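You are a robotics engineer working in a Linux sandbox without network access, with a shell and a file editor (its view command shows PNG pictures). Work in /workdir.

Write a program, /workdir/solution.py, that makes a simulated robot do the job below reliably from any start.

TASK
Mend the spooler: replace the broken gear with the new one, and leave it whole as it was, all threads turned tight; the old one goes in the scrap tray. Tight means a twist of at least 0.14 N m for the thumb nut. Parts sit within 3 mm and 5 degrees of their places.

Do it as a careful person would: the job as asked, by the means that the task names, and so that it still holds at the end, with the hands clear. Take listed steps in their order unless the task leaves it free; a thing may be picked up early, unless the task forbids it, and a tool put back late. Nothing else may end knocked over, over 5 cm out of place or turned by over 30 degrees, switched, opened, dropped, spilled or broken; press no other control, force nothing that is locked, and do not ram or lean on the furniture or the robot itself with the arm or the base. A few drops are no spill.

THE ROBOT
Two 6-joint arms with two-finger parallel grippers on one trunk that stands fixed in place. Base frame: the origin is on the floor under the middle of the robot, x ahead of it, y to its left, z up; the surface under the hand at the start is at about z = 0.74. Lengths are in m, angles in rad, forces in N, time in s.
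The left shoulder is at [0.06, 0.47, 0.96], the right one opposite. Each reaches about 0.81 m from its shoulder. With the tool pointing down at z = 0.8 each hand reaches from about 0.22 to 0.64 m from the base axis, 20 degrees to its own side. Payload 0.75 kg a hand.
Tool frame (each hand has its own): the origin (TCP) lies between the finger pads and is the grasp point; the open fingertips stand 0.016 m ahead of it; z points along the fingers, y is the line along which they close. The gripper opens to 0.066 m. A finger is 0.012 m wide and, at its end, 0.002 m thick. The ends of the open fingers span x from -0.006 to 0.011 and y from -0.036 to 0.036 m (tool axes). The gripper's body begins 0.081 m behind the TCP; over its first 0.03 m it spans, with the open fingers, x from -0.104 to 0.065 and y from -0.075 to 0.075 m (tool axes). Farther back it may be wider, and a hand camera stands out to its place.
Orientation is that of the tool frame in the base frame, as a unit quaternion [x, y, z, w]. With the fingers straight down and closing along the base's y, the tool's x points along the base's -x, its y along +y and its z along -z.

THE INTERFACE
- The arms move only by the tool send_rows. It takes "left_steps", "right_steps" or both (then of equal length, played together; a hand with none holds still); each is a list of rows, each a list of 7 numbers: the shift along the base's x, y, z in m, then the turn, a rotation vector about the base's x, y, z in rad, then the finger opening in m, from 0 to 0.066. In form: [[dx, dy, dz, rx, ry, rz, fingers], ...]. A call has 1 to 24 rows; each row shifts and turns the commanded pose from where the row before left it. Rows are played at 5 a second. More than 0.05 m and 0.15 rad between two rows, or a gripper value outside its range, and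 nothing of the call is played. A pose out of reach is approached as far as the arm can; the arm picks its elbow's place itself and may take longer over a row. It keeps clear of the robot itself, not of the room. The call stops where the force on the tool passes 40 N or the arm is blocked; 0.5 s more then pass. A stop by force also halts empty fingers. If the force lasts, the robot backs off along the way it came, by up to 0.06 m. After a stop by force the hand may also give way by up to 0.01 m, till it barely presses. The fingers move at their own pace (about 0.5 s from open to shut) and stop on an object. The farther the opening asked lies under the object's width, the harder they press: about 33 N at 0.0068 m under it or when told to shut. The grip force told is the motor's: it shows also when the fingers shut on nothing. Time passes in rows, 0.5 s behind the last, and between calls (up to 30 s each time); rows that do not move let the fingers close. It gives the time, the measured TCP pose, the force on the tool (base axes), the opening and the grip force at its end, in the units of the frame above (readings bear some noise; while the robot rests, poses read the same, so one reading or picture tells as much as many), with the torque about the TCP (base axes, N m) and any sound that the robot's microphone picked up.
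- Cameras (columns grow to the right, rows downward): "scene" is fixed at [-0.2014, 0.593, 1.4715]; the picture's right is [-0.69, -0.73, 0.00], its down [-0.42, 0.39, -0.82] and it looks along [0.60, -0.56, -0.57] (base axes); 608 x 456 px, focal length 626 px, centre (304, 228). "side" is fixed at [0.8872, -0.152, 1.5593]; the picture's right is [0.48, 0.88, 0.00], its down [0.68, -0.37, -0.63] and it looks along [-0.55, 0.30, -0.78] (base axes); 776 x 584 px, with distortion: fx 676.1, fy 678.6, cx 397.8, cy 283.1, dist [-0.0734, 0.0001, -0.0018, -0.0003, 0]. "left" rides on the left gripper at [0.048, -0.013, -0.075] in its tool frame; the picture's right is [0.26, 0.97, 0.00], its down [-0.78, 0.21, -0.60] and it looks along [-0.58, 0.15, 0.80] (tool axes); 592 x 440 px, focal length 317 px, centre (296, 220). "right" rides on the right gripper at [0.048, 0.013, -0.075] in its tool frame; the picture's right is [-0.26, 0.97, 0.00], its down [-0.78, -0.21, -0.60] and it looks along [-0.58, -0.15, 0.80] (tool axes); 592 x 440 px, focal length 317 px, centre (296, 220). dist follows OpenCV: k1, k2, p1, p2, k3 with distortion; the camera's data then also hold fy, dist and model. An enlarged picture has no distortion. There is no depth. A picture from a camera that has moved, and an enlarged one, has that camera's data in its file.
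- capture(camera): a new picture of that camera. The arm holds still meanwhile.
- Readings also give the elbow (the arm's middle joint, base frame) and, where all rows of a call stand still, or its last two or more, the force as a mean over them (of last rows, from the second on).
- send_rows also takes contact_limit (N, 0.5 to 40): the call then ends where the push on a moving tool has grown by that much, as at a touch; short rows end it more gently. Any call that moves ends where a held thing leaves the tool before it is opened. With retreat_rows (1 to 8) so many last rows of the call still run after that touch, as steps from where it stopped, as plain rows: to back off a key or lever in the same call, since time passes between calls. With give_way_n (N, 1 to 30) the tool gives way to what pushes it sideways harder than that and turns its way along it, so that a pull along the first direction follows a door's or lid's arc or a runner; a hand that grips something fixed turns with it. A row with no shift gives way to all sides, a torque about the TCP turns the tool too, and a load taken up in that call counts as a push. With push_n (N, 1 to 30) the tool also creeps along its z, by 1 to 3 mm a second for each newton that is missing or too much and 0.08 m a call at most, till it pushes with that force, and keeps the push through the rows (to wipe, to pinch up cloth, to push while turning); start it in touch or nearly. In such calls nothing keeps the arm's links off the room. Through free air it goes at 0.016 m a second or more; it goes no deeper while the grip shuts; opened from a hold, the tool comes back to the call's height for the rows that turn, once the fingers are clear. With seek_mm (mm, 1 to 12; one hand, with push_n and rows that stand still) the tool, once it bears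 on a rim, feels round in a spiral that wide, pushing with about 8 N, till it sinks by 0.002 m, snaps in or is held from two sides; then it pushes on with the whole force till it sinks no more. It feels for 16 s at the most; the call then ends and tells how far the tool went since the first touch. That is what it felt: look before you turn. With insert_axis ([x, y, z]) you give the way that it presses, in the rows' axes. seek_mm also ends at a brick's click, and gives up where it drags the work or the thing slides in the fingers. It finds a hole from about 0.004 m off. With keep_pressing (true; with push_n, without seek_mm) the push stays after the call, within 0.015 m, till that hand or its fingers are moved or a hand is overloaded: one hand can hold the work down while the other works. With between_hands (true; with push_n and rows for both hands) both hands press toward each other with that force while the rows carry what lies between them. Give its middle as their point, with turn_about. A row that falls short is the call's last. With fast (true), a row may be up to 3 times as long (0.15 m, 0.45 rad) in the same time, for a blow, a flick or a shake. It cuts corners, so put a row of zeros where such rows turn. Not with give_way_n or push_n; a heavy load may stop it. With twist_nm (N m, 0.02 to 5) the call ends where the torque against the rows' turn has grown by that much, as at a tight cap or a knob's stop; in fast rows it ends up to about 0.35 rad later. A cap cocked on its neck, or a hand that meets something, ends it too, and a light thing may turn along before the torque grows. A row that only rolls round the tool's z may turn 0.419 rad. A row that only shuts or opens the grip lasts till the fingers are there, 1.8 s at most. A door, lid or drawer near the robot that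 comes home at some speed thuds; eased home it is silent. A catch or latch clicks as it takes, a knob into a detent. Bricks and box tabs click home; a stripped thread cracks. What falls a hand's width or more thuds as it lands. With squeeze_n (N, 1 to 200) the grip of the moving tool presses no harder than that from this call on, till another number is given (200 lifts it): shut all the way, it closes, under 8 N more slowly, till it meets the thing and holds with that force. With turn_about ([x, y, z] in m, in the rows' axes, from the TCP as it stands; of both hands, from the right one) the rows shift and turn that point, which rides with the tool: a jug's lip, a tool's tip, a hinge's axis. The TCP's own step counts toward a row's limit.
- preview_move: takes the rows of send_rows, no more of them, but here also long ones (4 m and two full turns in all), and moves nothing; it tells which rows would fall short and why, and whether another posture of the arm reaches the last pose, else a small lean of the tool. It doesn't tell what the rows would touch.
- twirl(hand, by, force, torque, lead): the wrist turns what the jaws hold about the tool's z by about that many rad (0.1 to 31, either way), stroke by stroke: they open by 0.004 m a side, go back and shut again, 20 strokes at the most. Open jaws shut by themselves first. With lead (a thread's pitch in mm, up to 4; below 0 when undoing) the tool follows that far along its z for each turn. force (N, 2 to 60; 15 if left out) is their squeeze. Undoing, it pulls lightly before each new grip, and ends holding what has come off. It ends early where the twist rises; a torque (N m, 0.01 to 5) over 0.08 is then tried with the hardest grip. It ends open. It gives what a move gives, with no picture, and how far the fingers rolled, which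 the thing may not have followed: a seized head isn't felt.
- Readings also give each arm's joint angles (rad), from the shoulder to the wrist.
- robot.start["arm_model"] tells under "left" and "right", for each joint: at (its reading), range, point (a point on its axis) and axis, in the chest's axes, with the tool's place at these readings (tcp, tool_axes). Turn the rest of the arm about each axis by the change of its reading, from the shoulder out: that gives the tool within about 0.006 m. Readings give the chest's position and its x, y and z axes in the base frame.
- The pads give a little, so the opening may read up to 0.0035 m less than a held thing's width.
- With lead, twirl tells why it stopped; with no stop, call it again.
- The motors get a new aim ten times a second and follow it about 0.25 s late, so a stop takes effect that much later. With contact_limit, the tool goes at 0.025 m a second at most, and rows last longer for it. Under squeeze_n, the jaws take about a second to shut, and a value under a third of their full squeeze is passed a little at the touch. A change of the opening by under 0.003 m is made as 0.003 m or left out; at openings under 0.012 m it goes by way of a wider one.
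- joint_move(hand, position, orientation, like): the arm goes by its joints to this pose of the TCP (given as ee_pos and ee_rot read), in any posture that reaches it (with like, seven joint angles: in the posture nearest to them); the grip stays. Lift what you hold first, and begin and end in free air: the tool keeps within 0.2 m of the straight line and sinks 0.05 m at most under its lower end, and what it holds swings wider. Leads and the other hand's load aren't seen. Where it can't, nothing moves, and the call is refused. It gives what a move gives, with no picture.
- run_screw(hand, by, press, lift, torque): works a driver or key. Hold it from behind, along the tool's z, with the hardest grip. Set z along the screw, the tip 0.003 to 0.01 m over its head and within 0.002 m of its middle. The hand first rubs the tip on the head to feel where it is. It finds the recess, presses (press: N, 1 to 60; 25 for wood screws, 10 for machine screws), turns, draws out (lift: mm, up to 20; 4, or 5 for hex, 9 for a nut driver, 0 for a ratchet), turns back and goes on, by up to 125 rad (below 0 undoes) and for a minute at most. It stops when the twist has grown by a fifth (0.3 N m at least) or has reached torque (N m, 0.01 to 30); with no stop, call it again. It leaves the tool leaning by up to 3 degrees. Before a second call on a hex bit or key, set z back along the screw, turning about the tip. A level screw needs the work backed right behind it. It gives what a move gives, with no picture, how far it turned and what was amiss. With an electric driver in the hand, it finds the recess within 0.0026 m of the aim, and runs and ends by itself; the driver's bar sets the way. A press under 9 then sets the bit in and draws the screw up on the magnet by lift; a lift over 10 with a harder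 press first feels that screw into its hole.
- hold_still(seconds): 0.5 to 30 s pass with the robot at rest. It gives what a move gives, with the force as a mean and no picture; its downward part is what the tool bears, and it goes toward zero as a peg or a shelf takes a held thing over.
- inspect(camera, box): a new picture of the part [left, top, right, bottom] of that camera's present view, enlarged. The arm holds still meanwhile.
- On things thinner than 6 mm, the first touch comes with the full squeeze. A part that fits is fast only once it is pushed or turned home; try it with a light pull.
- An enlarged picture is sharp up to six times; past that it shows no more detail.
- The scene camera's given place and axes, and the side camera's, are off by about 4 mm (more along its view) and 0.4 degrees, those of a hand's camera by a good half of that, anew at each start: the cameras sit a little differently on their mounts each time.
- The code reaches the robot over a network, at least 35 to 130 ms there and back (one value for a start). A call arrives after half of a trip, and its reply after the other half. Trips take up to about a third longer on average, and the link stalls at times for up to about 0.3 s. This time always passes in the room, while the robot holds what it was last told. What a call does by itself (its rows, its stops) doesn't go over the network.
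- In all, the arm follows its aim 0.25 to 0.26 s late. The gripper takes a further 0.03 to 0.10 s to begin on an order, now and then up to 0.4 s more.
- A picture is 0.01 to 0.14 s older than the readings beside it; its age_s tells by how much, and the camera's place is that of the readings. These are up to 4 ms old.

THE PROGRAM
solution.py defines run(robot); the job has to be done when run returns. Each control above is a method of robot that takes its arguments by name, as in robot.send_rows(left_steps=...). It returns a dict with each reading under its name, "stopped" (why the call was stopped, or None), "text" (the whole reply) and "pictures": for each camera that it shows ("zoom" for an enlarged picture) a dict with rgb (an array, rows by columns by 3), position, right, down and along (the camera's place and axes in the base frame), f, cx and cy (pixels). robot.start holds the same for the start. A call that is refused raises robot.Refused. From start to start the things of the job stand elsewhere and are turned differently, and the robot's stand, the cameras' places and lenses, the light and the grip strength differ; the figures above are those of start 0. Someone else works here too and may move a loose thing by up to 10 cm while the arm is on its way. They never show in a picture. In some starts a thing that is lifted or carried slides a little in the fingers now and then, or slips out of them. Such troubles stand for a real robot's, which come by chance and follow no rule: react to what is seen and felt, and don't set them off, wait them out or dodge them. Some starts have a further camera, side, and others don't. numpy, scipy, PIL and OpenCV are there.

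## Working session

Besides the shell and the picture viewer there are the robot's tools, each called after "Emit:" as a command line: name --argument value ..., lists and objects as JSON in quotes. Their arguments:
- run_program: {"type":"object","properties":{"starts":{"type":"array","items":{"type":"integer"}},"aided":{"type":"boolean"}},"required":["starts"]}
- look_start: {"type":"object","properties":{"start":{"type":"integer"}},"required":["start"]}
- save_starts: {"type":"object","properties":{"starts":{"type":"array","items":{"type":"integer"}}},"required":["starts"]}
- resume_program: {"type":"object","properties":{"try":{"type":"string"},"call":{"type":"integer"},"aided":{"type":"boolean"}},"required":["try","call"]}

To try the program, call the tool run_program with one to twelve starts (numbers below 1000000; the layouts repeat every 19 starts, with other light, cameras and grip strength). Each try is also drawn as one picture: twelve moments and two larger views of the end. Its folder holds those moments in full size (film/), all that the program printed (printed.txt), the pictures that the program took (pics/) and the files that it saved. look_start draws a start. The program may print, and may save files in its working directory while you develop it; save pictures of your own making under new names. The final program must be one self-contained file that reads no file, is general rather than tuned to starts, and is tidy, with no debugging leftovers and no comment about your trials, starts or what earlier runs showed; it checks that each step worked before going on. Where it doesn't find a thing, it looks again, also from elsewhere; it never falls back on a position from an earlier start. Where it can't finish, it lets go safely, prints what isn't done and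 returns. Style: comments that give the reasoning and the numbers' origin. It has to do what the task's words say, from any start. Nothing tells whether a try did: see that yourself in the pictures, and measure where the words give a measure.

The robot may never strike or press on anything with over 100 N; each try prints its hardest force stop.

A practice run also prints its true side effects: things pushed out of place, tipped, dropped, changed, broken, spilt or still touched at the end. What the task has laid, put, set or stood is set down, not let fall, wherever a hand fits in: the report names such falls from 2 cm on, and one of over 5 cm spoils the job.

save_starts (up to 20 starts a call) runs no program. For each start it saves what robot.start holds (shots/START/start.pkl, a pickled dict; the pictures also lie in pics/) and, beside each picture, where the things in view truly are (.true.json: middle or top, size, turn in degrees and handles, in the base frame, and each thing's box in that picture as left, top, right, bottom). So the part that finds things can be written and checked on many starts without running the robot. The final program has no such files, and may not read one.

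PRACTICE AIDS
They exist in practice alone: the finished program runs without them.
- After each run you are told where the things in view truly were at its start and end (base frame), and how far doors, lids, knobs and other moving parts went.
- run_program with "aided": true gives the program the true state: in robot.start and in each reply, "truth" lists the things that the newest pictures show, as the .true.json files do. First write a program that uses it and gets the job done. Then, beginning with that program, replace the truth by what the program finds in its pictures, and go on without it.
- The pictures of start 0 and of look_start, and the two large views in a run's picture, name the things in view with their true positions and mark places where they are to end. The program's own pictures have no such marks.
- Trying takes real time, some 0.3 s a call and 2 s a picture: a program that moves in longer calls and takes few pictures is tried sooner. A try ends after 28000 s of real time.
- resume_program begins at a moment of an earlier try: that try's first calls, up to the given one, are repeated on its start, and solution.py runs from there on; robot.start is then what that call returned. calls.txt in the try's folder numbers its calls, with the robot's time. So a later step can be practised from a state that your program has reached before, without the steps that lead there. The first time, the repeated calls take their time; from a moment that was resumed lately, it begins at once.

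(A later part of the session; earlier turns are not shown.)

```bash
cd /workdir && wc -l src/*.py && cat src/e_arm.py
```

```text
   85 src/a_geom.py
  116 src/b_mesh.py
  367 src/c_vision.py
  110 src/d_parts.py
  279 src/e_arm.py
  215 src/f_bench.py
  158 src/g_plan.py
  394 src/h_job.py
 1724 total

# ---------------------------------------------------------------- the arms

DOWN = spin(y=np.pi)        # fingers straight down, closing along y
OPEN = 0.066
JOINTS = [0, 1, 3, 4, 5, 6]  # the readings list a seventh joint that never moves
WRIST = 0.2                  # from the TCP back to the wrist's centre, by the arm's model
REACH = 0.602                # from shoulder to wrist; at 0.606 the elbow is straight


class Retry(Exception):
    """A step went wrong in a way that another attempt may mend."""


class Chain:
    """The kinematics of one arm, from the robot's own description of it."""

    def __init__(self, model, chest):
        self.rest = np.array(model["at"])[JOINTS]
        self.low, self.high = np.array(model["range"])[JOINTS].T
        self.axes = unit(np.array(model["axis"])[JOINTS]) @ chest[:3, :3].T
        self.points = apply(chest, np.array(model["point"])[JOINTS])
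        self.tool = chest @ pose(rot(rotvec(np.array(model["tool_axes"]).T)), model["tcp"])

    def forward(self, q):
        """The tool's pose at these joint angles, and how each joint nudges it."""
        T, axes, points = np.eye(4), np.zeros((6, 3)), np.zeros((6, 3))
        for i, (axis, point) in enumerate(zip(self.axes, self.points)):
            axes[i], points[i] = T[:3, :3] @ axis, T[:3, :3] @ point + T[:3, 3]
            R = rot(axis * (q[i] - self.rest[i]))
            T = T @ pose(R, point - R @ point)
        T = T @ self.tool
        return T, np.c_[np.cross(axes, T[:3, 3] - points), axes].T

    def inverse(self, T, q):
        """Joint angles for the pose T, starting from q. Beyond reach the tool leans."""
        scale = np.array([1, 1, 1, 0.05, 0.05, 0.05])
        for _ in range(40):
            now, jacobian = self.forward(q)
            J = jacobian * scale[:, None]
            step = np.linalg.solve(J.T @ J + 1e-6 * np.eye(6), J.T @ (gap(T, now) * scale))
            q = q + step * min(1, 0.3 / max(abs(step).max(), 1e-9))
            if abs(step).max() < 1e-5:
                break
        return q


class Hand:
    """One arm. Poses given to it and by it are true ones: the readings, corrected by the joint
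    offsets (zero) and the small rest (local) that its camera has shown."""

    # Half the dead band that friction gives each joint (rad), measured by stepping to and fro.
    PLAY = np.array([2.5, 13.0, 4.0, 2.0, 2.0, 2.0]) * 1e-3
    SAG = np.array([0.0, 4.0, 12.0, 0.0, -2.0, 0.0]) * 1e-3

    def __init__(self, robot, side):
        self.robot, self.side = robot, side
        start = robot.start
        chest = pose(np.array(start["chest axes"]).T, start["chest position"])
        self.chain = Chain(start["arm_model"][side], chest)
        self.shoulder = self.chain.points[1]
        self.q = self.chain.rest
        self.zero, self.local = np.zeros(6), np.zeros(6)
        # The motors' aim is not told, so it is tracked: aim = joint + bias + a lead within PLAY.
        # At rest the arm hangs below its aim by SAG; an aim near plumb is taken to be plumb.
        self.aim = self.chain.forward(self.q - self.SAG)[0]
        if norm(gap(self.aim, DOWN)[3:]) < 1.5 * DEG:
            self.aim[:3, :3] = DOWN[:3, :3]
        self.bias = self.aimed() - self.q
        self.told_mount = inv(self.chain.tool) @ View(start["pictures"][side]).camera
        self.mount = self.told_mount    # the camera's true pose in the tool frame
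        self.order = OPEN               # the opening last asked for
        self.held, self.snapped, self.pictures = None, False, 1
        self.note(start)

    def note(self, reply):
        """Take in the readings. The joints are rounded coarsely, the position finely: merge them."""
        side = self.side
        q = np.array(reply[side + "_joint angles"])[JOINTS]
        read = pose(Rotation.from_quat(reply[side + "_ee_rot"]).as_matrix(), reply[side + "_ee_pos"])
        self.q = self.merged(q, read, 0.7e-3)
        self.width = reply[side + "_grip_width"]
        self.twist = np.array(reply[side + "_wrist_torque"]) @ read[:3, 2]
        self.force = np.array(reply.get(side + "_mean force", reply[side + "_ft_force"]))
        self.snapped |= "snap" in str(reply.get("heard"))

    def merged(self, q, read, roughness):
        now, jacobian = self.chain.forward(q)
        weight = 0.7e-3 / np.repeat([0.05 * MM, roughness], 3)
        J = jacobian * weight[:, None]
        return q + np.linalg.solve(J.T @ J + np.eye(6), J.T @ (gap(read, now) * weight))

    @property
    def tool(self):
        return nudged(self.chain.forward(self.q + self.zero)[0], self.local)

    @property
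    def camera(self):
        return self.tool @ self.mount

    def angles(self, T, near=None):
        near = self.q if near is None else near
        return self.chain.inverse(nudged(T, -self.local), near + self.zero) - self.zero

    def aimed(self):
        return self.chain.inverse(self.aim, self.q)

    def posture(self, T):
        """Joint angles for a pose far from the present one. The roll joint cannot pass half a turn."""
        q = self.chain.rest.copy()
        now, jacobian = self.chain.forward(q)
        q[5] += rotvec(swing(T[:3, 2], now[:3, 2]) @ T[:3, :3] @ now[:3, :3].T) @ jacobian[3:, 5]
        q = self.angles(T, q)
        return np.r_[q[:5], wrap(q[5])]

    def winding(self, q):
        """How far the wrist is rolled from its middle, clockwise as seen from above."""
        T, jacobian = self.chain.forward(q)
        return q[5] * (jacobian[3:, 5] @ T[:3, 2])

    def wound(self, T, winding):
        return T @ spin(z=winding - self.winding(self.posture(T)))

    def stretch(self, T):
        return norm(T[..., :3, 3] - WRIST * T[..., :3, 2] - self.shoulder)

    def within_reach(self, T):
        """T, leaned about the TCP as far as the arm's length asks."""
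        for _ in range(45):
            if self.stretch(T) > REACH:
                T = nudged(T, np.r_[0, 0, 0, DEG * unit(np.cross(T[:3, 2], T[:3, 3] - self.shoulder))])
        return T

    def send(self, poses, width=None, turn=0.145, **options):
        """Move the aim through these poses, in rows no longer than the robot takes."""
        self.order = self.order if width is None else float(np.clip(width, 0, OPEN))
        aims = [self.aim]
        for T in poses:
            last, step = aims[-1], gap(T, aims[-1])
            count = int(max(norm(step[:3]) / 0.048, norm(step[3:]) / turn)) + 1
            aims += [nudged(last, step * (k + 1) / count) for k in range(count)]
        for k in range(0, len(aims) - 1, 24):
            part = aims[k:k + 25]
            rows = [[*map(float, gap(b, a)), self.order] for a, b in zip(part, part[1:])]
            reply = self.robot.send_rows(**{self.side + "_steps": rows}, **options)
            self.note(reply)
            self.aim = part[-1]
            if reply["stopped"] or "out of reach" in reply["text"]:
                self.aim = self.chain.forward(self.q)[0]    # the robot puts the aim where the tool is
                self.bias = self.SAG.copy()
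                raise Retry(f"the {self.side} arm stopped: {reply['stopped'] or 'out of reach'}")
            if self.lost_hold():
                raise Retry(f"the {self.held.name} slipped out")

    def lost_hold(self):
        return self.held is not None and self.width < self.held.width - 7 * MM

    def follow(self, path, rest=0, pressing=False, **options):
        """Play a list of joint angles, leading every joint through its dead band."""
        begin = last = self.q
        lead = np.clip(self.aimed() - self.q - self.bias, -self.PLAY, self.PLAY)
        poses = []
        for q in path:
            moving = abs(q - last) > 0.3e-3
            lead = np.where(moving, np.sign(q - last) * self.PLAY, lead)
            last = np.where(moving, q, last)
            poses.append(self.chain.forward(q + self.bias + lead)[0])
        self.send(poses + poses[-1:] * rest, **options)
        if not pressing:
            # A joint that did not budge has more dead band than thought: push it on next time.
            stuck = abs(self.q - begin) < 0.3 * abs(last - begin)
            ahead = self.aimed() - self.q
            lead = np.clip(ahead - self.bias, -self.PLAY, self.PLAY)
            self.bias = np.clip(ahead - lead * np.where(stuck, 0.7, 1.0), -0.05, 0.05)

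    def line(self, goal, pace=0.03):
        start, q, path = self.tool, self.q, []
        step = gap(goal, start)
        count = int(np.ceil(max(norm(step[:3]) / pace, norm(step[3:]) / 0.1, 1)))
        for k in range(1, count + 1):
            q = self.angles(nudged(start, step * k / count), q)
            path.append(q)
        return path

    def go(self, goal, pace=0.03, **options):
        self.follow(self.line(goal, pace), **options)

    def relax(self):
        """Put every joint's aim in the middle of its dead band, so that the tool pushes on nothing."""
        self.send([self.chain.forward(self.q + self.bias)[0]])

    def roll(self, angle):
        """Turn about the fingers' axis; positive is clockwise as seen from above."""
        count = int(abs(angle) / 0.4) + 1
        self.send([self.aim @ spin(z=angle * (k + 1) / count) for k in range(count)], turn=0.41)

    def grip(self, width, **options):
        """Move the fingers alone."""
        self.send([self.aim] * 2, width, **options)

    def miss(self, goal, point):
        """The step from the tool's pose to the goal, at a point that rides with the tool."""
        return gap(goal @ shift(*point), self.tool @ shift(*point))

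    def creep(self, step, point):
        """Shift a point that rides with the tool. The wrist joints move in jerks of about half a
        degree, so they rest and the three big joints do the fine work."""
        T, jacobian = self.chain.forward(self.q + self.zero)
        J = (lever(T[:3, :3] @ point) @ jacobian)[:3, :3]
        turn = np.linalg.solve(J.T @ J + 0.03 ** 2 * np.eye(3), J.T @ step)
        self.follow([self.q + np.r_[turn, 0, 0, 0]])

    def settle(self, goal, point=(0, 0, 0), across=0.8 * MM, height=1.5 * MM, tries=6):
        """Correct till the point is where the goal puts it, unless something is in the way."""
        force, bias = self.force, self.bias
        for _ in range(tries):
            miss = self.miss(goal, point)
            askew = norm(miss[3:]) > 0.8 * DEG
            if norm(miss[:2]) < across and abs(miss[2]) < height and not askew:
                return
            if askew or norm(miss[:3]) > 4 * MM:
                self.go(goal)
            else:
                self.creep(miss[:3], point)
            if norm(self.force - force) > 20:
                self.bias = bias
                return self.relax()

    def advance(self, goal, point=(0, 0, 0), way=-1, step=2 * MM):
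        """Step down (way 1: up) to the goal, taking out the miss in the other directions too.
        Gives the height that is left where something is in the way.

        The force reading is blurred by friction, and a joint may stick for a step or two in free
        air. So a block is a stall together with some force, or a long stall, or much force."""
        left, stalls = way * self.miss(goal, point)[2], 0
        forces, biases = [self.force[2]], [self.bias] * 2
        for _ in range(40):
            if left < 0.4 * MM:
                break
            miss = self.miss(goal, point)
            miss[2] = way * min(left + 0.3 * MM, step) if stalls == 0 else way * 1.5 * MM
            self.follow([self.angles(nudged(self.tool @ shift(*point), miss) @ shift(*-np.array(point)))])
            before, left = left, way * self.miss(goal, point)[2]
            stalls = stalls + 1 if before - left < 0.6 * MM else 0
            push = way * (np.median(forces) - self.force[2])
            if (stalls >= 2 and push > 6) or stalls >= 4 or push > 14:
                self.bias = biases[-2]
                self.relax()
                break
            if stalls == 0:
                forces.append(self.force[2])
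                biases.append(self.bias)
        return left

    def press(self, force):
        """Lower the aim till the tool pushes with this force, or something snaps home."""
        easy = self.force[2]
        for _ in range(14):
            if self.force[2] - easy < force and not self.snapped:
                self.send([raised(self.aim, -1.5 * MM)] * 3)

    def picture(self, box=None):
        if box is None:
            view = View(self.robot.capture(camera=self.side)["pictures"][self.side])
            # Readings and pictures are both noisy, so the mount that links them is a running mean.
            self.pictures += 1
            linked = gap(inv(self.chain.forward(self.q)[0]) @ view.camera, self.told_mount)
            linked = np.clip(linked, -0.6 * MM, 0.6 * MM) * [1, 1, 1, 0, 0, 0]
            self.told_mount = nudged(self.told_mount, linked / min(self.pictures, 12))
            self.q = self.merged(self.q, view.camera @ inv(self.told_mount), 0.15e-3)
            return view
        return View(self.robot.inspect(camera=self.side, box=box)["pictures"]["zoom"],
                    592 / (box[2] - box[0]))


def facing(point, heading, lean=0.0):
    """A tool pose with a level closing line. The camera looks toward the heading, and the
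    fingers lean that way."""
    return shift(*point) @ spin(z=heading) @ spin(y=-lean) @ DOWN
```

```bash
cd /workdir && cat src/h_job.py
```

```text
# ---------------------------------------------------------------- finding things

class Unfinished(Exception):
    """The job cannot be carried on."""


class Scout(Planner):
    # Places for looking over the table with the left hand, mirrored for the right: x, y, lean.
    # The fingers hide half of a picture, so it takes several to cover all that a hand can reach.
    STATIONS = ((0.30, 0.12, 10), (0.30, 0.10, -15), (0.32, 0.32, -15), (0.34, 0.30, 10))

    def station(self, hand, number, turn):
        x, y, lean = self.STATIONS[number]
        side = np.sign(hand.shoulder[1])
        return facing((x, side * y, self.B[2, 3] + 0.33), side * turn, lean * DEG)

    def begin(self):
        """Find the spooler, and by it the errors of both hands."""
        for hand in self.hands:
            hand.go(raised(hand.tool, max(1.04 - hand.tool[2, 3], 0)))
        for hand in self.hands:
            self.withdraw(hand)
        for hand in self.hands:
            for number in range(len(self.STATIONS)):
                self.travel(hand, self.station(hand, number, 0))
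                if self.find_mount(hand):
                    break
            else:
                raise Unfinished(f"the {hand.side} camera does not show its fingers")
        self.find_spooler()
        for hand in self.hands:
            seen = 0
            for turn in np.array([0, 45, -45, 20, -20]) * DEG:
                if seen < 3:
                    self.travel(hand, self.viewpoint(hand, self.B[:3, 3] + 0.02 * UP, 0.19, turn))
                    seen += self.look(hand, reach=30 if seen else 70)
            if not seen:
                raise Unfinished(f"the {hand.side} camera does not show the spooler")

    def find_spooler(self):
        for turn in np.array([0, -30, 30]) * DEG:
            for hand in self.hands[::-1]:    # each by itself: their errors differ and are not known yet
                shots = []
                for number in range(len(self.STATIONS)):
                    self.travel(hand, self.station(hand, number, turn))
                    shots.append((hand.picture(), hand.camera, self.own_fingers(hand)))
                    score, B = Chart(shots, self.B[2, 3]).find(self.assembly(), np.arange(0, 360, 6) * DEG, 20)
                    if score > 0.28:
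                        self.B = B
                        return
        raise Unfinished("the spooler was not found")

    def shot(self, hand, T):
        self.travel(hand, T, None if hand.held else OPEN)
        self.look(hand)
        held = [hand.held.mesh.moved(inv(hand.mount) @ hand.held.grip)] if hand.held else []
        return self.views[0], hand.camera, self.own_fingers(hand) + held

    def chart(self, shots):
        """The table in these shots, with all that is known on it blanked out."""
        return Chart([(view, camera, hiding + [t.mesh.moved(inv(camera) @ self.place(t)) for t in self.placed()])
                      for view, camera, hiding in shots], self.B[2, 3])

    def lost(self):
        return [t for t in self.things if t.T is None and all(t is not hand.held for hand in self.hands)]

    def nearest_hand(self, point):
        return min(self.hands, key=lambda hand: norm(point - hand.shoulder) - 0.1 * (hand is self.active))

    def inspect(self, thing, hand=None):
        """Go and look at a thing, from a second side if need be. Tells whether it is there."""
        T, point = thing.T, apply(self.place(thing), thing.middle)
        hand = hand or self.nearest_hand(point)
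        for turn in (0, 50 * DEG):
            self.travel(hand, self.viewpoint(hand, point, 0.08 + thing.radius, turn), None if hand.held else OPEN)
            if self.look(hand, thing, 40):
                return True
            thing.T = T
        thing.T = None
        return False

    def pick_out(self, thing, shots):
        """Seek a lost thing in these shots, and make sure of it from nearby."""
        score, T = self.chart(shots).find(thing.mesh.moved(thing.rest), thing.turns(), 6)
        if score > 0.3:
            T = inv(self.B) @ T
            thing.T, thing.slack = shift(*T[:2, 3]) @ spin(z=yaw_of(T)) @ thing.rest, LYING
        return score > 0.3 and self.inspect(thing)

    def find_leaflet(self, shots):
        """It is only in the way, so its colour is enough: paper, with table before and beside it."""
        points, colours, _ = top_view([leaflet(60)])
        beside = [(20 * MM, y * MM, 0) for y in (-250, -230, 230, 250)] * 4
        before = [(-12 * MM, y * MM, 0) for y in range(-200, 201, 12)]
        score, T = self.chart(shots).scan((points, colours, np.array(beside + before)),
                                          yaw_of(self.B) + np.arange(-40, 41, 2) * DEG)[0]
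        if score > 0.3:
            self.leaflet.T = inv(self.B) @ T

    def find_lost(self):
        """Find all that is lost: first near where it was, then all over the table."""
        for thing in self.lost():
            if thing.last is not None:
                point = apply(self.B @ thing.last, thing.middle) * (1, 1, 0) + self.B[2, 3] * UP
                hand = self.nearest_hand(point)
                self.pick_out(thing, [self.shot(hand, self.viewpoint(hand, point, 0.25, turn * DEG))
                                      for turn in (0, 60, -60)])
        for turn in np.array([0, -35, 35]) * DEG:
            if self.lost():
                hands = sorted(self.hands, key=lambda hand: hand is not self.active)
                shots = [self.shot(hand, self.station(hand, number, turn))
                         for hand in hands for number in range(len(self.STATIONS))]
                if self.bare is None:
                    self.find_leaflet(shots)
                    self.bare = self.chart(shots).bare()
                for thing in self.lost():
                    self.pick_out(thing, shots)
        if self.lost():
            raise Unfinished("not found: the " + ", the ".join(thing.name for thing in self.lost()))


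# ---------------------------------------------------------------- the job

class Mechanic(Scout):
    STROKE = 2.6    # the roll joint ends at 3.05 rad either way
    LEAD = 1 * MM   # the nut has an M6 thread

    def bring(self, part, aims, finish):
        """Take a part to one of the poses that aims() lists with their costs, and finish there.
        Whatever goes wrong, the next attempt starts from what is then seen and felt."""
        troubled = False
        for _ in range(10):
            try:
                if troubled:
                    self.recover()
                troubled = False
                self.find_lost()
                # Where no grip serves both ends, the part is set down between and taken anew.
                between = self.parking(part, apply(self.B, aims()[0][0][:3, 3]))
                if part.T is not None:
                    choice = self.plan(part, *aims()) or self.plan(part, *between)
                    if not choice:
                        raise Unfinished(f"no grip reaches the {part.name}")
                    self.pick(choice[0], part, choice[1])
                    self.find_lost()
                choice = self.plan(part, *aims())
                if choice and finish(choice[0], part, choice[2]):
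                    return
                if part.T is None:
                    choice = self.plan(part, *between)
                    if not choice:
                        raise Unfinished(f"no place to set down the {part.name}")
                    self.lay(choice[0], part, choice[2])
            except Retry as trouble:
                print("trying again:", trouble)
                troubled = True
        raise Unfinished(f"the {part.name} could not be put in its place")

    def recover(self):
        """Back off upward, letting go of what is not carried."""
        hand = self.active
        if hand is None:
            return
        if hand.lost_hold():
            part, hand.held = hand.held, None
            part.last = inv(self.B) @ hand.tool @ part.grip
        hand.relax()
        if not hand.held and hand.order == 0:
            hand.grip(hand.width + 14 * MM, squeeze_n=200)
        hand.go(hand.within_reach(raised(hand.tool, 30 * MM)), pace=6 * MM)

    # -------- taking

    def pick(self, hand, part, grip):
        if part is self.nut and part.slack != LYING:
            grip = inv(self.place(part)) @ hand.wound(self.place(part) @ grip, self.STROKE)
        planned = part.T
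        self.travel(hand, self.place(part) @ grip @ shift(z=-0.07), part.opening)
        self.sight(hand, part, 40)
        if norm(gap(part.T, planned)[:3]) > 8 * MM:
            raise Retry(f"the {part.name} is not where it was")
        hand.go(raised(self.place(part) @ grip, 18 * MM), pace=0.015)
        hand.settle(raised(self.place(part) @ grip, 18 * MM), across=1.5 * MM, height=3 * MM)
        self.sight(hand, part)
        if hand.advance(self.place(part) @ grip, step=3 * MM) > 2.5 * MM:
            raise Retry(f"the fingers met something on the way to the {part.name}")
        self.close_on(hand, part, self.place(part) @ grip)
        if part is self.nut and part.slack != LYING:
            self.unscrew(hand)
        lift = 8 * MM + (part.engaged if part.slack != LYING else 10 * MM)
        hand.held, part.T = part, None
        hand.go(raised(hand.tool, lift), pace=4 * MM)
        self.look(hand, part)

    def sight(self, hand, thing, reach=0):
        """Look at a thing that has to be there."""
        if not self.look(hand, thing, reach) and not (thing.T is not None and self.look(hand, thing, 40)):
            if thing.slack in (LYING, FREE):
                thing.T = None
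                raise Retry(f"the {thing.name} is not where it was")
            if not self.guesses[self.plate].seen:
                raise Retry("the spooler does not show")

    def close_on(self, hand, part, T, squeeze=200):
        hand.settle(T, across=1 * MM, height=1 * MM, tries=4)
        hand.relax()
        hand.grip(0, squeeze_n=squeeze)
        if abs(hand.width - part.width) > 5 * MM:
            raise Retry(f"the fingers missed the {part.name}")
        part.grip = inv(hand.tool) @ self.place(part)

    # -------- setting down

    def let_go(self, hand, part, T, slack):
        hand.held, part.T, part.last, part.slack = None, T, T, slack
        hand.grip(part.width + 14 * MM, squeeze_n=200)
        hand.relax()
        hand.go(hand.within_reach(raised(hand.tool, 28 * MM)), pace=5 * MM)

    def lay(self, hand, part, target):
        """Set the part down on the table, or in the tray."""
        def goal(height):
            return raised(self.B @ target @ inv(part.grip), height)

        self.travel(hand, goal(20 * MM))
        self.look(hand, part)
        hand.settle(goal(8 * MM), part.grip[:3, 3], across=2 * MM, height=3 * MM)
        # Heights away from the spooler are good to a few mm, so the table is felt for.
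        if hand.advance(goal(-5 * MM), part.grip[:3, 3]) > 10 * MM:
            raise Retry(f"something lies where the {part.name} was to go")
        self.let_go(hand, part, target, LYING)
        self.sight(hand, part, 30)
        return True

    def park(self, part):
        self.bring(part, lambda: self.parking(part, self.B[:3, 3]), self.lay)

    def scrap(self, part):
        def in_tray():
            turns = np.arange(0, 360, 15) * DEG
            return np.array([self.tray.T @ shift(z=4 * MM) @ spin(z=turn) for turn in turns]), 0 * turns

        def lay_in(hand, _, target):
            planned = self.tray.T
            self.travel(hand, self.B @ target @ inv(part.grip) @ shift(z=-0.06))
            self.sight(hand, self.tray, 40)
            if norm(gap(self.tray.T, planned)[:3]) > 10 * MM:
                raise Retry("the tray is not where it was")
            self.lay(hand, part, self.tray.T @ inv(planned) @ target)
            return self.tray.T is not None and norm(gap(part.T, self.tray.T)[:2]) < 25 * MM

        self.bring(part, in_tray, lay_in)
        self.things.remove(part)

    # -------- putting together

    def insert(self, hand, part, target, depth=0.0):
        """Lower the part onto its pins or shaft, till it is within depth of the target.
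        A bore catches from 1.3 mm off, about as far as friction scatters a small move. So the
        part is lowered gently, and where it meets a rim it is lifted and aimed anew."""
        def goal(height):
            return raised(self.B @ target @ inv(part.grip), height)

        self.travel(hand, goal(part.engaged + 10 * MM))
        left = part.engaged
        for peck in range(18):
            if peck % 3 == 0:
                self.look(hand, part)
                hand.settle(goal(left + 6 * MM), part.grip[:3, 3], height=2 * MM)
                self.look(hand, part)
            aside = shift(*(peck >= 4) * MM * np.array([np.cos(2.4 * peck), np.sin(2.4 * peck)]))
            hand.settle(aside @ goal(left + 4 * MM), part.grip[:3, 3], 0.6 * MM, 2 * MM, tries=3)
            left = hand.advance(aside @ goal(-1 * MM), part.grip[:3, 3]) - 1 * MM
            if left < depth + 2.5 * MM:
                return
            hand.go(goal(left + 5 * MM), pressing=True)
        raise Retry(f"the {part.name} does not go on")

    def sits(self, hand, part, target):
        """Judge by a fit that is free to find the part anywhere near."""
        seen = self.look(hand, part)
        if part.T is None or not seen:
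            return False
        off = gap(part.T, target)
        if norm(off[:3]) > 2 * MM or norm(off[3:5]) > 2.5 * DEG or (part is self.crank and abs(off[5]) > 3.5 * DEG):
            return False
        part.T, part.slack = target, SEATED
        return True

    def seat(self, hand, part, target):
        hand.snapped = False
        self.insert(hand, part, target)
        # Crank and cone snap onto their shafts at about 15 N; at 26 N the fingers slide on them.
        hand.press(22 if part in (self.crank, self.cone) else 4)
        hand.relax()
        self.let_go(hand, part, target, FREE)
        return self.sits(hand, part, target)

    def mount(self, part):
        turns = np.arange(22) * PITCH if part is self.new else np.arange(24) * 15 * DEG if part is self.nut else [0]
        targets = np.array([part.seat @ spin(z=turn) for turn in turns])
        self.bring(part, lambda: (targets, np.zeros(len(targets))), self.screw_on if part is self.nut else self.seat)

    # -------- the nut

    def regrip(self, hand, winding, squeeze=200):
        """Let go of the nut on its stud, roll the wrist back and take it again."""
        def goal():
            return hand.wound(self.place(self.nut) @ self.nut.grips[0], winding)

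        hand.grip(self.nut.opening, squeeze_n=200)
        hand.go(raised(hand.tool, 3 * MM), pressing=True)
        hand.relax()
        hand.roll(winding - hand.winding(hand.q))
        hand.settle(goal(), across=1.5 * MM, tries=3)
        self.look(hand, self.nut)
        self.close_on(hand, self.nut, goal(), squeeze)

    def unscrew(self, hand):
        nut = self.nut
        nut.slack = THREADED
        for stroke in range(16):
            if stroke:
                self.regrip(hand, self.STROKE)
            hand.roll(-2 * self.STROKE)
            nut.T = nut.last = raised(nut.T, self.LEAD * self.STROKE / np.pi)
            if hand.advance(raised(hand.tool, 4 * MM), way=1) < 1.5 * MM:    # it follows a light pull
                return
        raise Unfinished("the thumb nut does not come off")

    def screw_on(self, hand, nut, target):
        if norm(nut.grip[:2, 3]) > 2 * MM or lean_of(DOWN @ nut.grip) > 4 * DEG:
            return False    # it would wobble as the tool rolls: set it down and take it anew
        target = inv(self.B) @ hand.wound(self.B @ target @ inv(nut.grip), -self.STROKE) @ nut.grip
        self.insert(hand, nut, target, 4.8 * MM)    # it rests 5 to 6 mm high on the thread's start
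        height = (inv(self.B) @ hand.tool @ nut.grip)[2, 3] - nut.seat[2, 3]
        hand.held, nut.T, nut.slack = None, raised(nut.seat, height), THREADED
        # The squeeze limits the twist: at 24 N the pads slip on the nut at about 0.27 N m.
        squeeze, running = 24, []
        for stroke in range(16):
            if stroke:
                self.regrip(hand, -self.STROKE, squeeze)
            height = nut.T[2, 3] - nut.seat[2, 3]
            if height > 3.5 * MM:
                hand.press(4)    # a light push lets the thread catch
            if height > 2.5 * MM:
                hand.roll(self.STROKE)
                running.append(hand.twist)
                hand.roll(self.STROKE)
                running.append(hand.twist)
            else:
                twist = self.turn_home(hand, np.median(running or [hand.twist]))
                if twist > 0.2:    # 0.14 is asked; the rest covers the reading's noise and friction
                    self.let_go(hand, nut, nut.seat, FREE)
                    return self.sits(hand, nut, nut.seat)
                squeeze += 4 * (twist > 0.1)
            nut.T = nut.last = raised(nut.T, -min(self.LEAD * self.STROKE / np.pi, height))
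        raise Retry("the thumb nut does not get tight")

    def turn_home(self, hand, running):
        """One stroke in short pieces. Gives the twist, beyond that of free running, at its end."""
        twist = 0
        while hand.winding(hand.q) < self.STROKE - 0.4 and twist <= 0.2:
            hand.roll(0.6)
            twist = running - hand.twist
            if twist > 0.1:    # a single reading is noisy
                twists = []
                for _ in range(5):
                    hand.roll(0.03)
                    twists.append(running - hand.twist)
                twist = np.mean(twists)
        return twist

    # -------- the whole

    def steps(self):
        """The leaflet's order backward as far as the gear, and forward again."""
        return ([(f"the {p.name} taken off", self.park, p) for p in (self.cone, self.crank, self.nut, self.cover)]
                + [("the broken gear put in the scrap tray", self.scrap, self.old)]
                + [(f"the {p.name} put on", self.mount, p)
                   for p in (self.new, self.cover, self.nut, self.crank, self.cone)])


def run(robot):
    mechanic = Mechanic(robot)
    steps = mechanic.steps()
    mechanic.begin()
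    while steps:
        _, do, part = steps[0]
        do(part)
        steps.pop(0)
    mechanic.withdraw(mechanic.active)
```

```bash
cd /workdir && cat src/d_parts.py src/f_bench.py
```

```text
# ---------------------------------------------------------------- the spooler and the other things
# All sizes are in mm and were measured in close pictures. The bench frame has its origin on the
# table under the nut, z up and y toward the crank. A part's origin is the middle of its bore,
# in its underside.

CRANK_Y, SPINDLE_Y, PIN_YS = 58.0, -38.0, (-68.0, 104.0)
PITCH = 2 * np.pi / 22    # from tooth to tooth of the gear that is changed


def lettering():
    """The bold strokes of "HAND SPOOLER" on the plate: sharp edges that show in most views."""
    top, foot, arc = 3.2, -3.2, np.linspace(-90, 90, 7) * DEG

    def bowl(y, x0, x1, width):
        r = (x1 - x0) / 2
        return [(x0, y), *np.c_[x0 + r + r * np.sin(arc), y - width + 0.9 * r * (1 - np.cos(arc))], (x1, y)]

    lines = [[(foot, y), (top, y)] for y in (2.65, -1.4, -10.45, -14.7, -17.1, -32.2, -52.6, -58.25, -64.3)]
    lines += [[(x, y), (x, y - 4.3)] for x, y in ((0.15, 2.8), (-2.7, -52.5), (-2.7, -58.3), (0, -58.2), (2.7, -58.3))]
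    lines += [[(foot, -3.35), (top, -5.6)], [(foot, -8.3), (top, -6.1)], [(2.9, -10.9), (-2.9, -14.3)],
              [(-0.4, -66.6), (foot, -68.6)],
              bowl(-17.1, -2.7, 2.7, 4.45), bowl(-32.2, -0.5, 2.7, 3.95), bowl(-64.3, -0.3, 2.7, 4.2)]
    lines += [ring(2.7, 0, y, np.linspace(0, 2 * np.pi, 17))[:, :2] for y in (-40.65, -47.7)]
    return joined([stroke(np.add(line, (-38.1, 0.9)), 14.1, 1.2) for line in lines])


def plate():
    """What is screwed to the table: the plate, its tabs, the end posts, the washer and the axle."""
    meshes = [block(47.65, -87.75, 119.4, 0, 13.15, "teal", 13.6), lettering(),
              block(12, -110, -87.75, 0, 4.7, "teal"), block(12, 119.4, 142, 0, 4.7, "teal"),
              lathe([(9, 14), (9, 15.4), (0, 15.4)], "brass"),
              lathe([(5, 15.4), (5, 29), (3.8, 30.2), (3, 30.2), (3, 43.45), (1.65, 44.8), (0, 44.8)], "steel")]
    for y in PIN_YS:
        meshes += [lathe([(6, 14), (6, 29.5), (0, 29.5)], "teal", y),
                   lathe([(3, 29.5), (3, 37.8), (2, 38.8), (0, 38.8)], "steel", y)]
    return joined(meshes)


def wheel(teeth, hub):
    """The crank's or the spindle's gear with its shaft."""
    rim = teeth - 5.65
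    return (gear(teeth, [(0, 0)], [(rim, 12), (rim, 10.5), (0, 10.5)], "cream")
            + lathe([(hub, 10.5), (hub, 20.5), (hub - 1.5, 22), (6, 22), (6, 33), (5, 34), (0, 34)], "cream"))


def idler(paint, tip=2.05):
    face = [(16.35, 0), (16.35, 1.5), (9.2, 1.5), (9.2, 0), (5.3, 0)]
    return gear(22, face[::-1], [(r, 12 - z) for r, z in face] + [(5.3, 0)], paint, tip)


def cover():
    """A clear strip, built of five fields with a hole in each."""
    holes = [(PIN_YS[0], 3.4), (SPINDLE_Y, 8.4), (0, 3.4), (CRANK_Y, 10.4), (PIN_YS[1], 3.4)]
    cuts, fields = [-78, -55, -17, 29, 85, 114], []
    angles = (np.arange(24) * 15 - 45) * DEG
    for (y, r), a, b in zip(holes, cuts, cuts[1:]):
        corners = [(17, a, 0), (17, b, 0), (-17, b, 0), (-17, a, 0), (17, a, 0)]
        rim = np.concatenate([np.linspace(p, q, 6, endpoint=False) for p, q in zip(corners, corners[1:])])
        bore = ring(r, 0, y, angles)
        fields.append(loft([bore, rim, rim + 6 * UP, bore + 6 * UP, bore], "glass"))
    return joined(fields)


def nut():
    return lathe([(3.25, 0), (7, 0), (7, 3.7), (10.85, 3.7), (10.85, 12.55), (10.35, 13.05),
                  (3.25, 13.05), (3.25, 0)], "brass")


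def crank():
    return joined([lathe([(0, 0), (10.8, 0), (10.8, 21.6), (0, 21.6)], "red"),
                   block(6.6, 0, 48, 16, 21.58, "red"),
                   lathe([(0, 16), (9, 16), (9, 21.6), (0, 21.6)], "red", 48),
                   lathe([(0, 25), (9, 25), (9, 51), (6, 54), (0, 54)], "wood", 48)])


def cone():
    return lathe([(0, 0), (11, 0), (11, 13.8), (29.3, 13.8), (29.3, 15.7), (18.9, 15.7), (12.15, 95.6),
                  (0, 95.6)], "white")


def tray():
    """Its long side lies along y."""
    walls = [(50, 0), (50, 30), (46, 30), (46, 4)]
    return capped([rounded(x, -x - 10, x + 10, x - 40, z) for x, z in walls], "red")


def leaflet(length=297):
    """An A3 board that leans back, toward x, from its foot along y."""
    top = length * np.array([np.sin(27 * DEG), 0, np.cos(27 * DEG)])
    return capped([rounded(1.5, -210, 210, 0, 0) + offset for offset in (0, top)], "paper")


def fingers(width):
    """The two fingers in the tool frame, as the hand's camera sees them."""
    tip = [(-1.9, 0, 16.3), (8, 0, 16.6), (8, 1.73, 16.6), (-1.9, 1.73, 16.3)]
    root = [(-19.9, 5, -34), (20.4, 5, -34), (18.1, 24.2, -34), (-19.9, 24.2, -34)]
    return paired([root, tip], width)


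def knuckles(width):
    """A rough hull of what lies behind the fingers; it only marks what cannot be seen."""
    levels = ((-22, 21, 7, -60), (-20, 27, 6.5, -50), (-18, 26, 6, -43), (-16, 20, 5, -33))
    return paired([[(a, y, z), (b, y, z), (b, y + 22, z), (a, y + 22, z)] for a, b, y, z in levels], width)


def paired(rings, width):
    rings = np.array(rings, float) + (0, width / 2 / MM, 0)
    return capped(list(rings), "black") + capped(list(rings[:, ::-1] * (1, -1, 1)), "black")


# ---------------------------------------------------------------- what is known of the bench

# How far a thing may be from its noted pose: along and about x, y, z (mm, degrees).
HINGED = (0.15, 0.15, 0.15, 0.3, 0.3, 2)     # the two gears that stay
SEATED = (0.3, 0.3, 0.4, 0.6, 0.6, 1.5)      # a bore has about 0.3 mm of play
THREADED = (0.3, 0.3, 2, 0.6, 0.6, 1.5)
LYING = (15, 15, 0.3, 0.7, 0.7, 8)
FREE = (4, 4, 4, 4, 4, 6)
HELD = (2.5, 0.5, 2.5, 1, 5, 3)              # in the tool's axes: the pads fix y, and little else


def doubt_from(slack, axes):
    return doubt_of(np.multiply(slack[:3], MM), np.multiply(slack[3:], DEG), axes)


class Thing:
    """T is its pose in the bench frame, or None while it is lost or held."""

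    def __init__(self, name, mesh, T=None, slack=SEATED, spacing=3 * MM):
        self.name, self.mesh, self.T, self.slack = name, mesh, T, slack
        self.dots = mesh.dots(spacing)
        self.middle = (mesh.low + mesh.high) / 2
        self.radius = norm(mesh.high - mesh.low) / 2
        self.last = T             # where it was last known to be
        self.rest = np.eye(4)     # how it lies on the table
        self.period = 2 * np.pi   # the turn after which it looks the same; 0 for a round thing

    def turns(self):
        """Turns to try in a search: a step moves the rim by about 8 mm, or a third of a tooth."""
        count = max(3, int(self.period * self.radius / (8 * MM))) if self.period else 1
        return np.arange(count) * self.period / count


class Part(Thing):
    """A thing that is taken in hand. All figures in mm:
    hold     the point in it that lies between the pads, and depth how far down the fingers that is;
             the fingertips then stay 1 to 2 mm clear of what the part lies on
    width    what the gripper reads on it; opening is the width for coming and going
    engaged  over what height it sits on its pins or shaft"""

    def __init__(self, name, mesh, seat, hold, depth, width, opening, engaged, period=2 * np.pi,
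                 headings=range(0, 360, 15), leans=(0, 6, 12, 18, 24, 30, -6, -12, -18, -24, -30), pad=3):
        super().__init__(name, mesh, seat)
        self.seat, self.period, self.hold = seat, period, np.multiply(hold, MM)
        self.width, self.opening, self.engaged = width * MM, opening * MM, engaged * MM
        self.grip = None    # its pose in the tool frame while it is held
        # Tool poses in the part's frame. A fingertip is 10 mm wide and its middle lies 3 mm off
        # the tool's axis (pad); leaning lowers one of its corners, so the grip rises to match.
        self.grips = [facing(self.hold + 5 * MM * abs(np.sin(lean * DEG)) * UP, heading * DEG, lean * DEG)
                      @ shift(-pad * MM, 0, -depth * MM) for heading in headings for lean in leans]


class Bench:
    """The spooler's pose B, the things round it, and the hands' errors. A Kalman filter holds
    B and, for each hand, six joint offsets and a small rest that fades as the hand moves on."""

    REST = np.repeat([0.6 * MM, 0.2 * DEG], 3) ** 2

    def __init__(self, robot):
        self.robot = robot
        self.hands = [Hand(robot, "left"), Hand(robot, "right")]
        self.B = shift(z=0.74)
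        self.P = np.zeros((30, 30))
        self.P[:6, :6] = np.diag(np.array([0.03, 0.03, 0.004, 0.1 * DEG, 0.1 * DEG, 5 * DEG]) ** 2)
        for hand, slot in zip(self.hands, (6, 18)):
            hand.joint_slots, hand.rest_slots = slice(slot, slot + 6), slice(slot + 6, slot + 12)
            hand.looked_from = hand.tool
            # The task tells of 2 to 6 degrees at the fingertips, but only some millimetres.
            J = hand.chain.forward(hand.q)[1][:3]
            self.P[hand.joint_slots, hand.joint_slots] = np.linalg.inv(
                np.diag((np.array([1, 1, 1.5, 3, 3, 3]) * DEG) ** -2) + J.T @ J / (5 * MM) ** 2)
            self.P[hand.rest_slots, hand.rest_slots] = np.diag(self.REST)

        stubs = np.where(np.isin(np.arange(22), [20, 21, 0, 1, 9, 10, 11, 12, 13]), -1.3, 2.05)
        axle, as_gear = shift(z=16 * MM), dict(hold=(0, 0, 6), depth=12, width=42, opening=60, engaged=29)
        self.plate = Thing("spooler", plate(), np.eye(4))
        self.wheels = [Thing("crank gear", wheel(36, 10), shift(y=CRANK_Y * MM) @ axle, HINGED),
                       Thing("spindle gear", wheel(16, 8), shift(y=SPINDLE_Y * MM) @ axle, HINGED)]
        self.old = Part("broken gear", idler("grey", stubs), axle, **as_gear)
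        self.new = Part("new gear", idler("orange"), axle, period=PITCH, **as_gear)
        self.cover = Part("cover", cover(), shift(z=30 * MM), (0, 14, 3), 14.2, 33, 50, 20, headings=(90, 270))
        # The nut is turned by rolling the tool, so it is held upright and on the tool's axis.
        self.nut = Part("thumb nut", nut(), shift(z=36 * MM), (0, 0, 8.4), 10.6, 20, 36, 9, 0, leans=[0], pad=0)
        self.crank = Part("crank", crank(), shift(0, CRANK_Y * MM, 38 * MM), (0, 0, 12), 10, 21, 44, 12,
                          headings=(80, 90, 100, 260, 270, 280))
        self.cone = Part("cone", cone(), shift(0, SPINDLE_Y * MM, 38 * MM), (0, 0, 80), 8, 28.5, 50, 12, 0)
        # The crank's arm outweighs its hub: it tips over the hub's edge till the arm's end is down.
        self.crank.rest = shift(y=10.8 * MM) @ spin(x=-18.5 * DEG) @ shift(y=-10.8 * MM)
        self.tray = Thing("scrap tray", tray(), None, LYING, 4 * MM)
        self.leaflet = Thing("leaflet", leaflet(), None, LYING, 10 * MM)
        self.tray.period, self.new.T, self.new.last = np.pi, None, None
        self.things = [self.tray, self.new, self.old, self.cover, self.nut, self.crank, self.cone, *self.wheels]

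    def place(self, thing):
        """A thing's pose in the base frame."""
        return self.B @ thing.T

    def placed(self, *without):
        """The things whose poses on the bench are known."""
        return [t for t in (self.plate, self.leaflet, *self.things) if t.T is not None and t not in without]

    def assembly(self):
        """One mesh of the spooler's opaque parts, as far as it is put together."""
        return joined([t.mesh.moved(t.T) for t in self.placed() if t.slack in (SEATED, HINGED) and t.mesh.opaque])

    @staticmethod
    def own_fingers(hand):
        return [(fingers(hand.width) + knuckles(hand.width)).moved(inv(hand.mount))]

    @staticmethod
    def find_mount(hand):
        """Each camera sits a few mm off its told place; its own fingers show by how much."""
        view, T = hand.picture(), inv(hand.mount)
        guess = Guess(fingers(hand.width), inv(hand.told_mount), doubt_of(3 * MM, 0.3 * DEG), start=T)
        fit([view], [guess], [knuckles(hand.width).moved(T)], -T[:3, 2], (16, 8, 4, 2, 2))
        hand.mount = inv(guess.T)
        return guess.support > 0.5

    def expectation(self, hand):
        """How the filter's state nudges the spooler's pose in this hand's camera."""
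        moved, rest = gap(hand.tool, hand.looked_from), hand.rest_slots
        keep = np.exp(-norm(moved[:3]) / 0.1 - norm(moved[3:]) / 0.8)
        hand.looked_from, hand.local = hand.tool, hand.local * keep
        self.P[rest] *= keep
        self.P[:, rest] *= keep
        self.P[rest, rest] += np.diag(self.REST) * (1 - 0.9 * keep ** 2)
        H = np.zeros((6, 30))
        H[:, :6] = np.kron(np.eye(2), hand.camera[:3, :3].T)
        H[:, rest] = -H[:, :6] @ lever(self.B[:3, 3] - hand.tool[:3, 3])
        H[:, hand.joint_slots] = H[:, rest] @ hand.chain.forward(hand.q + hand.zero)[1]
        return H

    def learn(self, H, guess):
        S = H @ self.P @ H.T
        gain = self.P @ H.T @ np.linalg.inv(S)
        step = gain @ gap(guess.T, guess.prior)
        self.P -= gain @ (S - guess.covariance) @ gain.T
        self.B = nudged(self.B, step[:6])
        for hand in self.hands:
            hand.zero = hand.zero + step[hand.joint_slots]
            hand.local = hand.local + step[hand.rest_slots]

    def expected(self, hand, H):
        """A guess for each thing, in this hand's camera."""
        T0, tool = inv(hand.camera) @ self.B, inv(hand.mount)
        guesses = {self.plate: Guess(self.plate.mesh, T0, np.linalg.inv(H @ self.P @ H.T))}
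        for thing in self.placed(self.plate, self.leaflet):
            guesses[thing] = Guess(thing.mesh, T0 @ thing.T, doubt_from(thing.slack, T0[:3, :3]), True)
        if hand.held:    # the pads centre it, and it pivots between them
            part = hand.held
            T = tool @ shift(y=-apply(part.grip, part.hold)[1]) @ part.grip
            to_pads = lever(T[:3, :3] @ part.hold)
            guesses[part] = Guess(part.mesh, T, to_pads.T @ doubt_from(HELD, tool[:3, :3]) @ to_pads)
        return guesses

    def other_starts(self, hand, view, guesses, thing, around, reach):
        """Other poses to start a fit from, where this thing may be too far off for it to catch."""
        guess, up = guesses[thing], guesses[self.plate].prior[:3, 2]
        now = {t: g.T for t, g in guesses.items()}
        if thing is self.plate:
            T = search(view, self.assembly(), guess.prior, reach, around, up, np.array([-4, 0, 4]) * DEG)
            return [{t: T @ inv(guess.prior) @ g.prior if g.rides or g is guess else g.T for t, g in guesses.items()}]
        if thing is hand.held:
            pivot = shift(*apply(guess.prior, thing.hold)) @ pose(hand.mount[:3, :3].T)
            starts = [pivot @ spin(y=angle * DEG) @ inv(pivot) @ guess.prior for angle in (-14, 0, 14)]
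        elif thing.slack in (LYING, FREE):
            starts = [guess.prior @ spin(z=k * PITCH / 3) for k in ((-1, 0, 1) if thing.period else [0])]
        else:
            return []
        around = around + [g.mesh.moved(g.T) for g in guesses.values() if g is not guess]
        return [{**now, thing: search(view, thing.mesh, T, reach, around, up)} for T in starts]

    def look(self, hand, focus=None, reach=0):
        """Take a picture, fit all that should show in it and learn from that. A small thing in
        focus is also taken enlarged; or, with reach, it is sought within that many pixels.
        Tells whether the thing in focus (else the spooler) was seen."""
        focus = focus or self.plate
        self.views = views = [hand.picture()]
        H = self.expectation(hand)
        expected = self.expected(hand, H)
        T0, around = expected[self.plate].T, self.own_fingers(hand)
        if self.leaflet.T is not None:
            around.append(self.leaflet.mesh.moved(T0 @ self.leaflet.T))
        middle = apply(expected[focus].T, focus.middle)
        if focus.radius < 0.04 and not reach and views[0].holds(views[0].project(middle)):
            half = np.array([1.35, 1]) * min(0.8 * focus.radius / middle[2] * views[0].f + 20, 180)
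            centre = np.clip(views[0].project(middle), half, views[0].size - half)
            views.append(hand.picture([int(v) for v in (*(centre - half), *(centre + half))]))

        def fitted(starts):
            trial = {t: Guess(g.mesh, g.prior, g.doubt, g.rides, starts.get(t)) for t, g in expected.items()}
            fit(views, list(trial.values()), around, T0[:3, 2], (10, 6, 4, 2, 2))
            return trial

        guesses = fitted({})
        for thing in dict.fromkeys([self.plate, focus]):
            if (reach and thing is focus) or (guesses[thing].shown > 60 and guesses[thing].support < 0.4):
                for starts in self.other_starts(hand, views[0], guesses, thing, around, max(reach, 30)):
                    guesses = max(guesses, fitted(starts), key=lambda fits: sum(g.count for g in fits.values()))
        self.guesses = guesses
        standing = [g for t, g in guesses.items() if t is not hand.held]
        if sum(g.count for g in standing) > 0.3 * sum(g.shown for g in standing):
            self.learn(H, guesses[self.plate])
        T0 = inv(hand.camera) @ self.B
        for thing, guess in guesses.items():
            if guess.seen and thing is hand.held:
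                thing.grip = hand.mount @ guess.T
            elif guess.seen and thing is not self.plate:    # take over what its place leaves loose
                loose = np.array(thing.slack) * [1, 1, 1, 1, 1, thing.period > 0] >= 2
                thing.T = thing.last = nudged(thing.T, gap(inv(T0) @ guess.T, thing.T) * loose)
            elif thing.slack == LYING and thing is not hand.held and guess.shown > 100 and guess.support < 0.15:
                thing.T = None    # it should have shown well: someone has moved it
        return guesses[focus].seen
```

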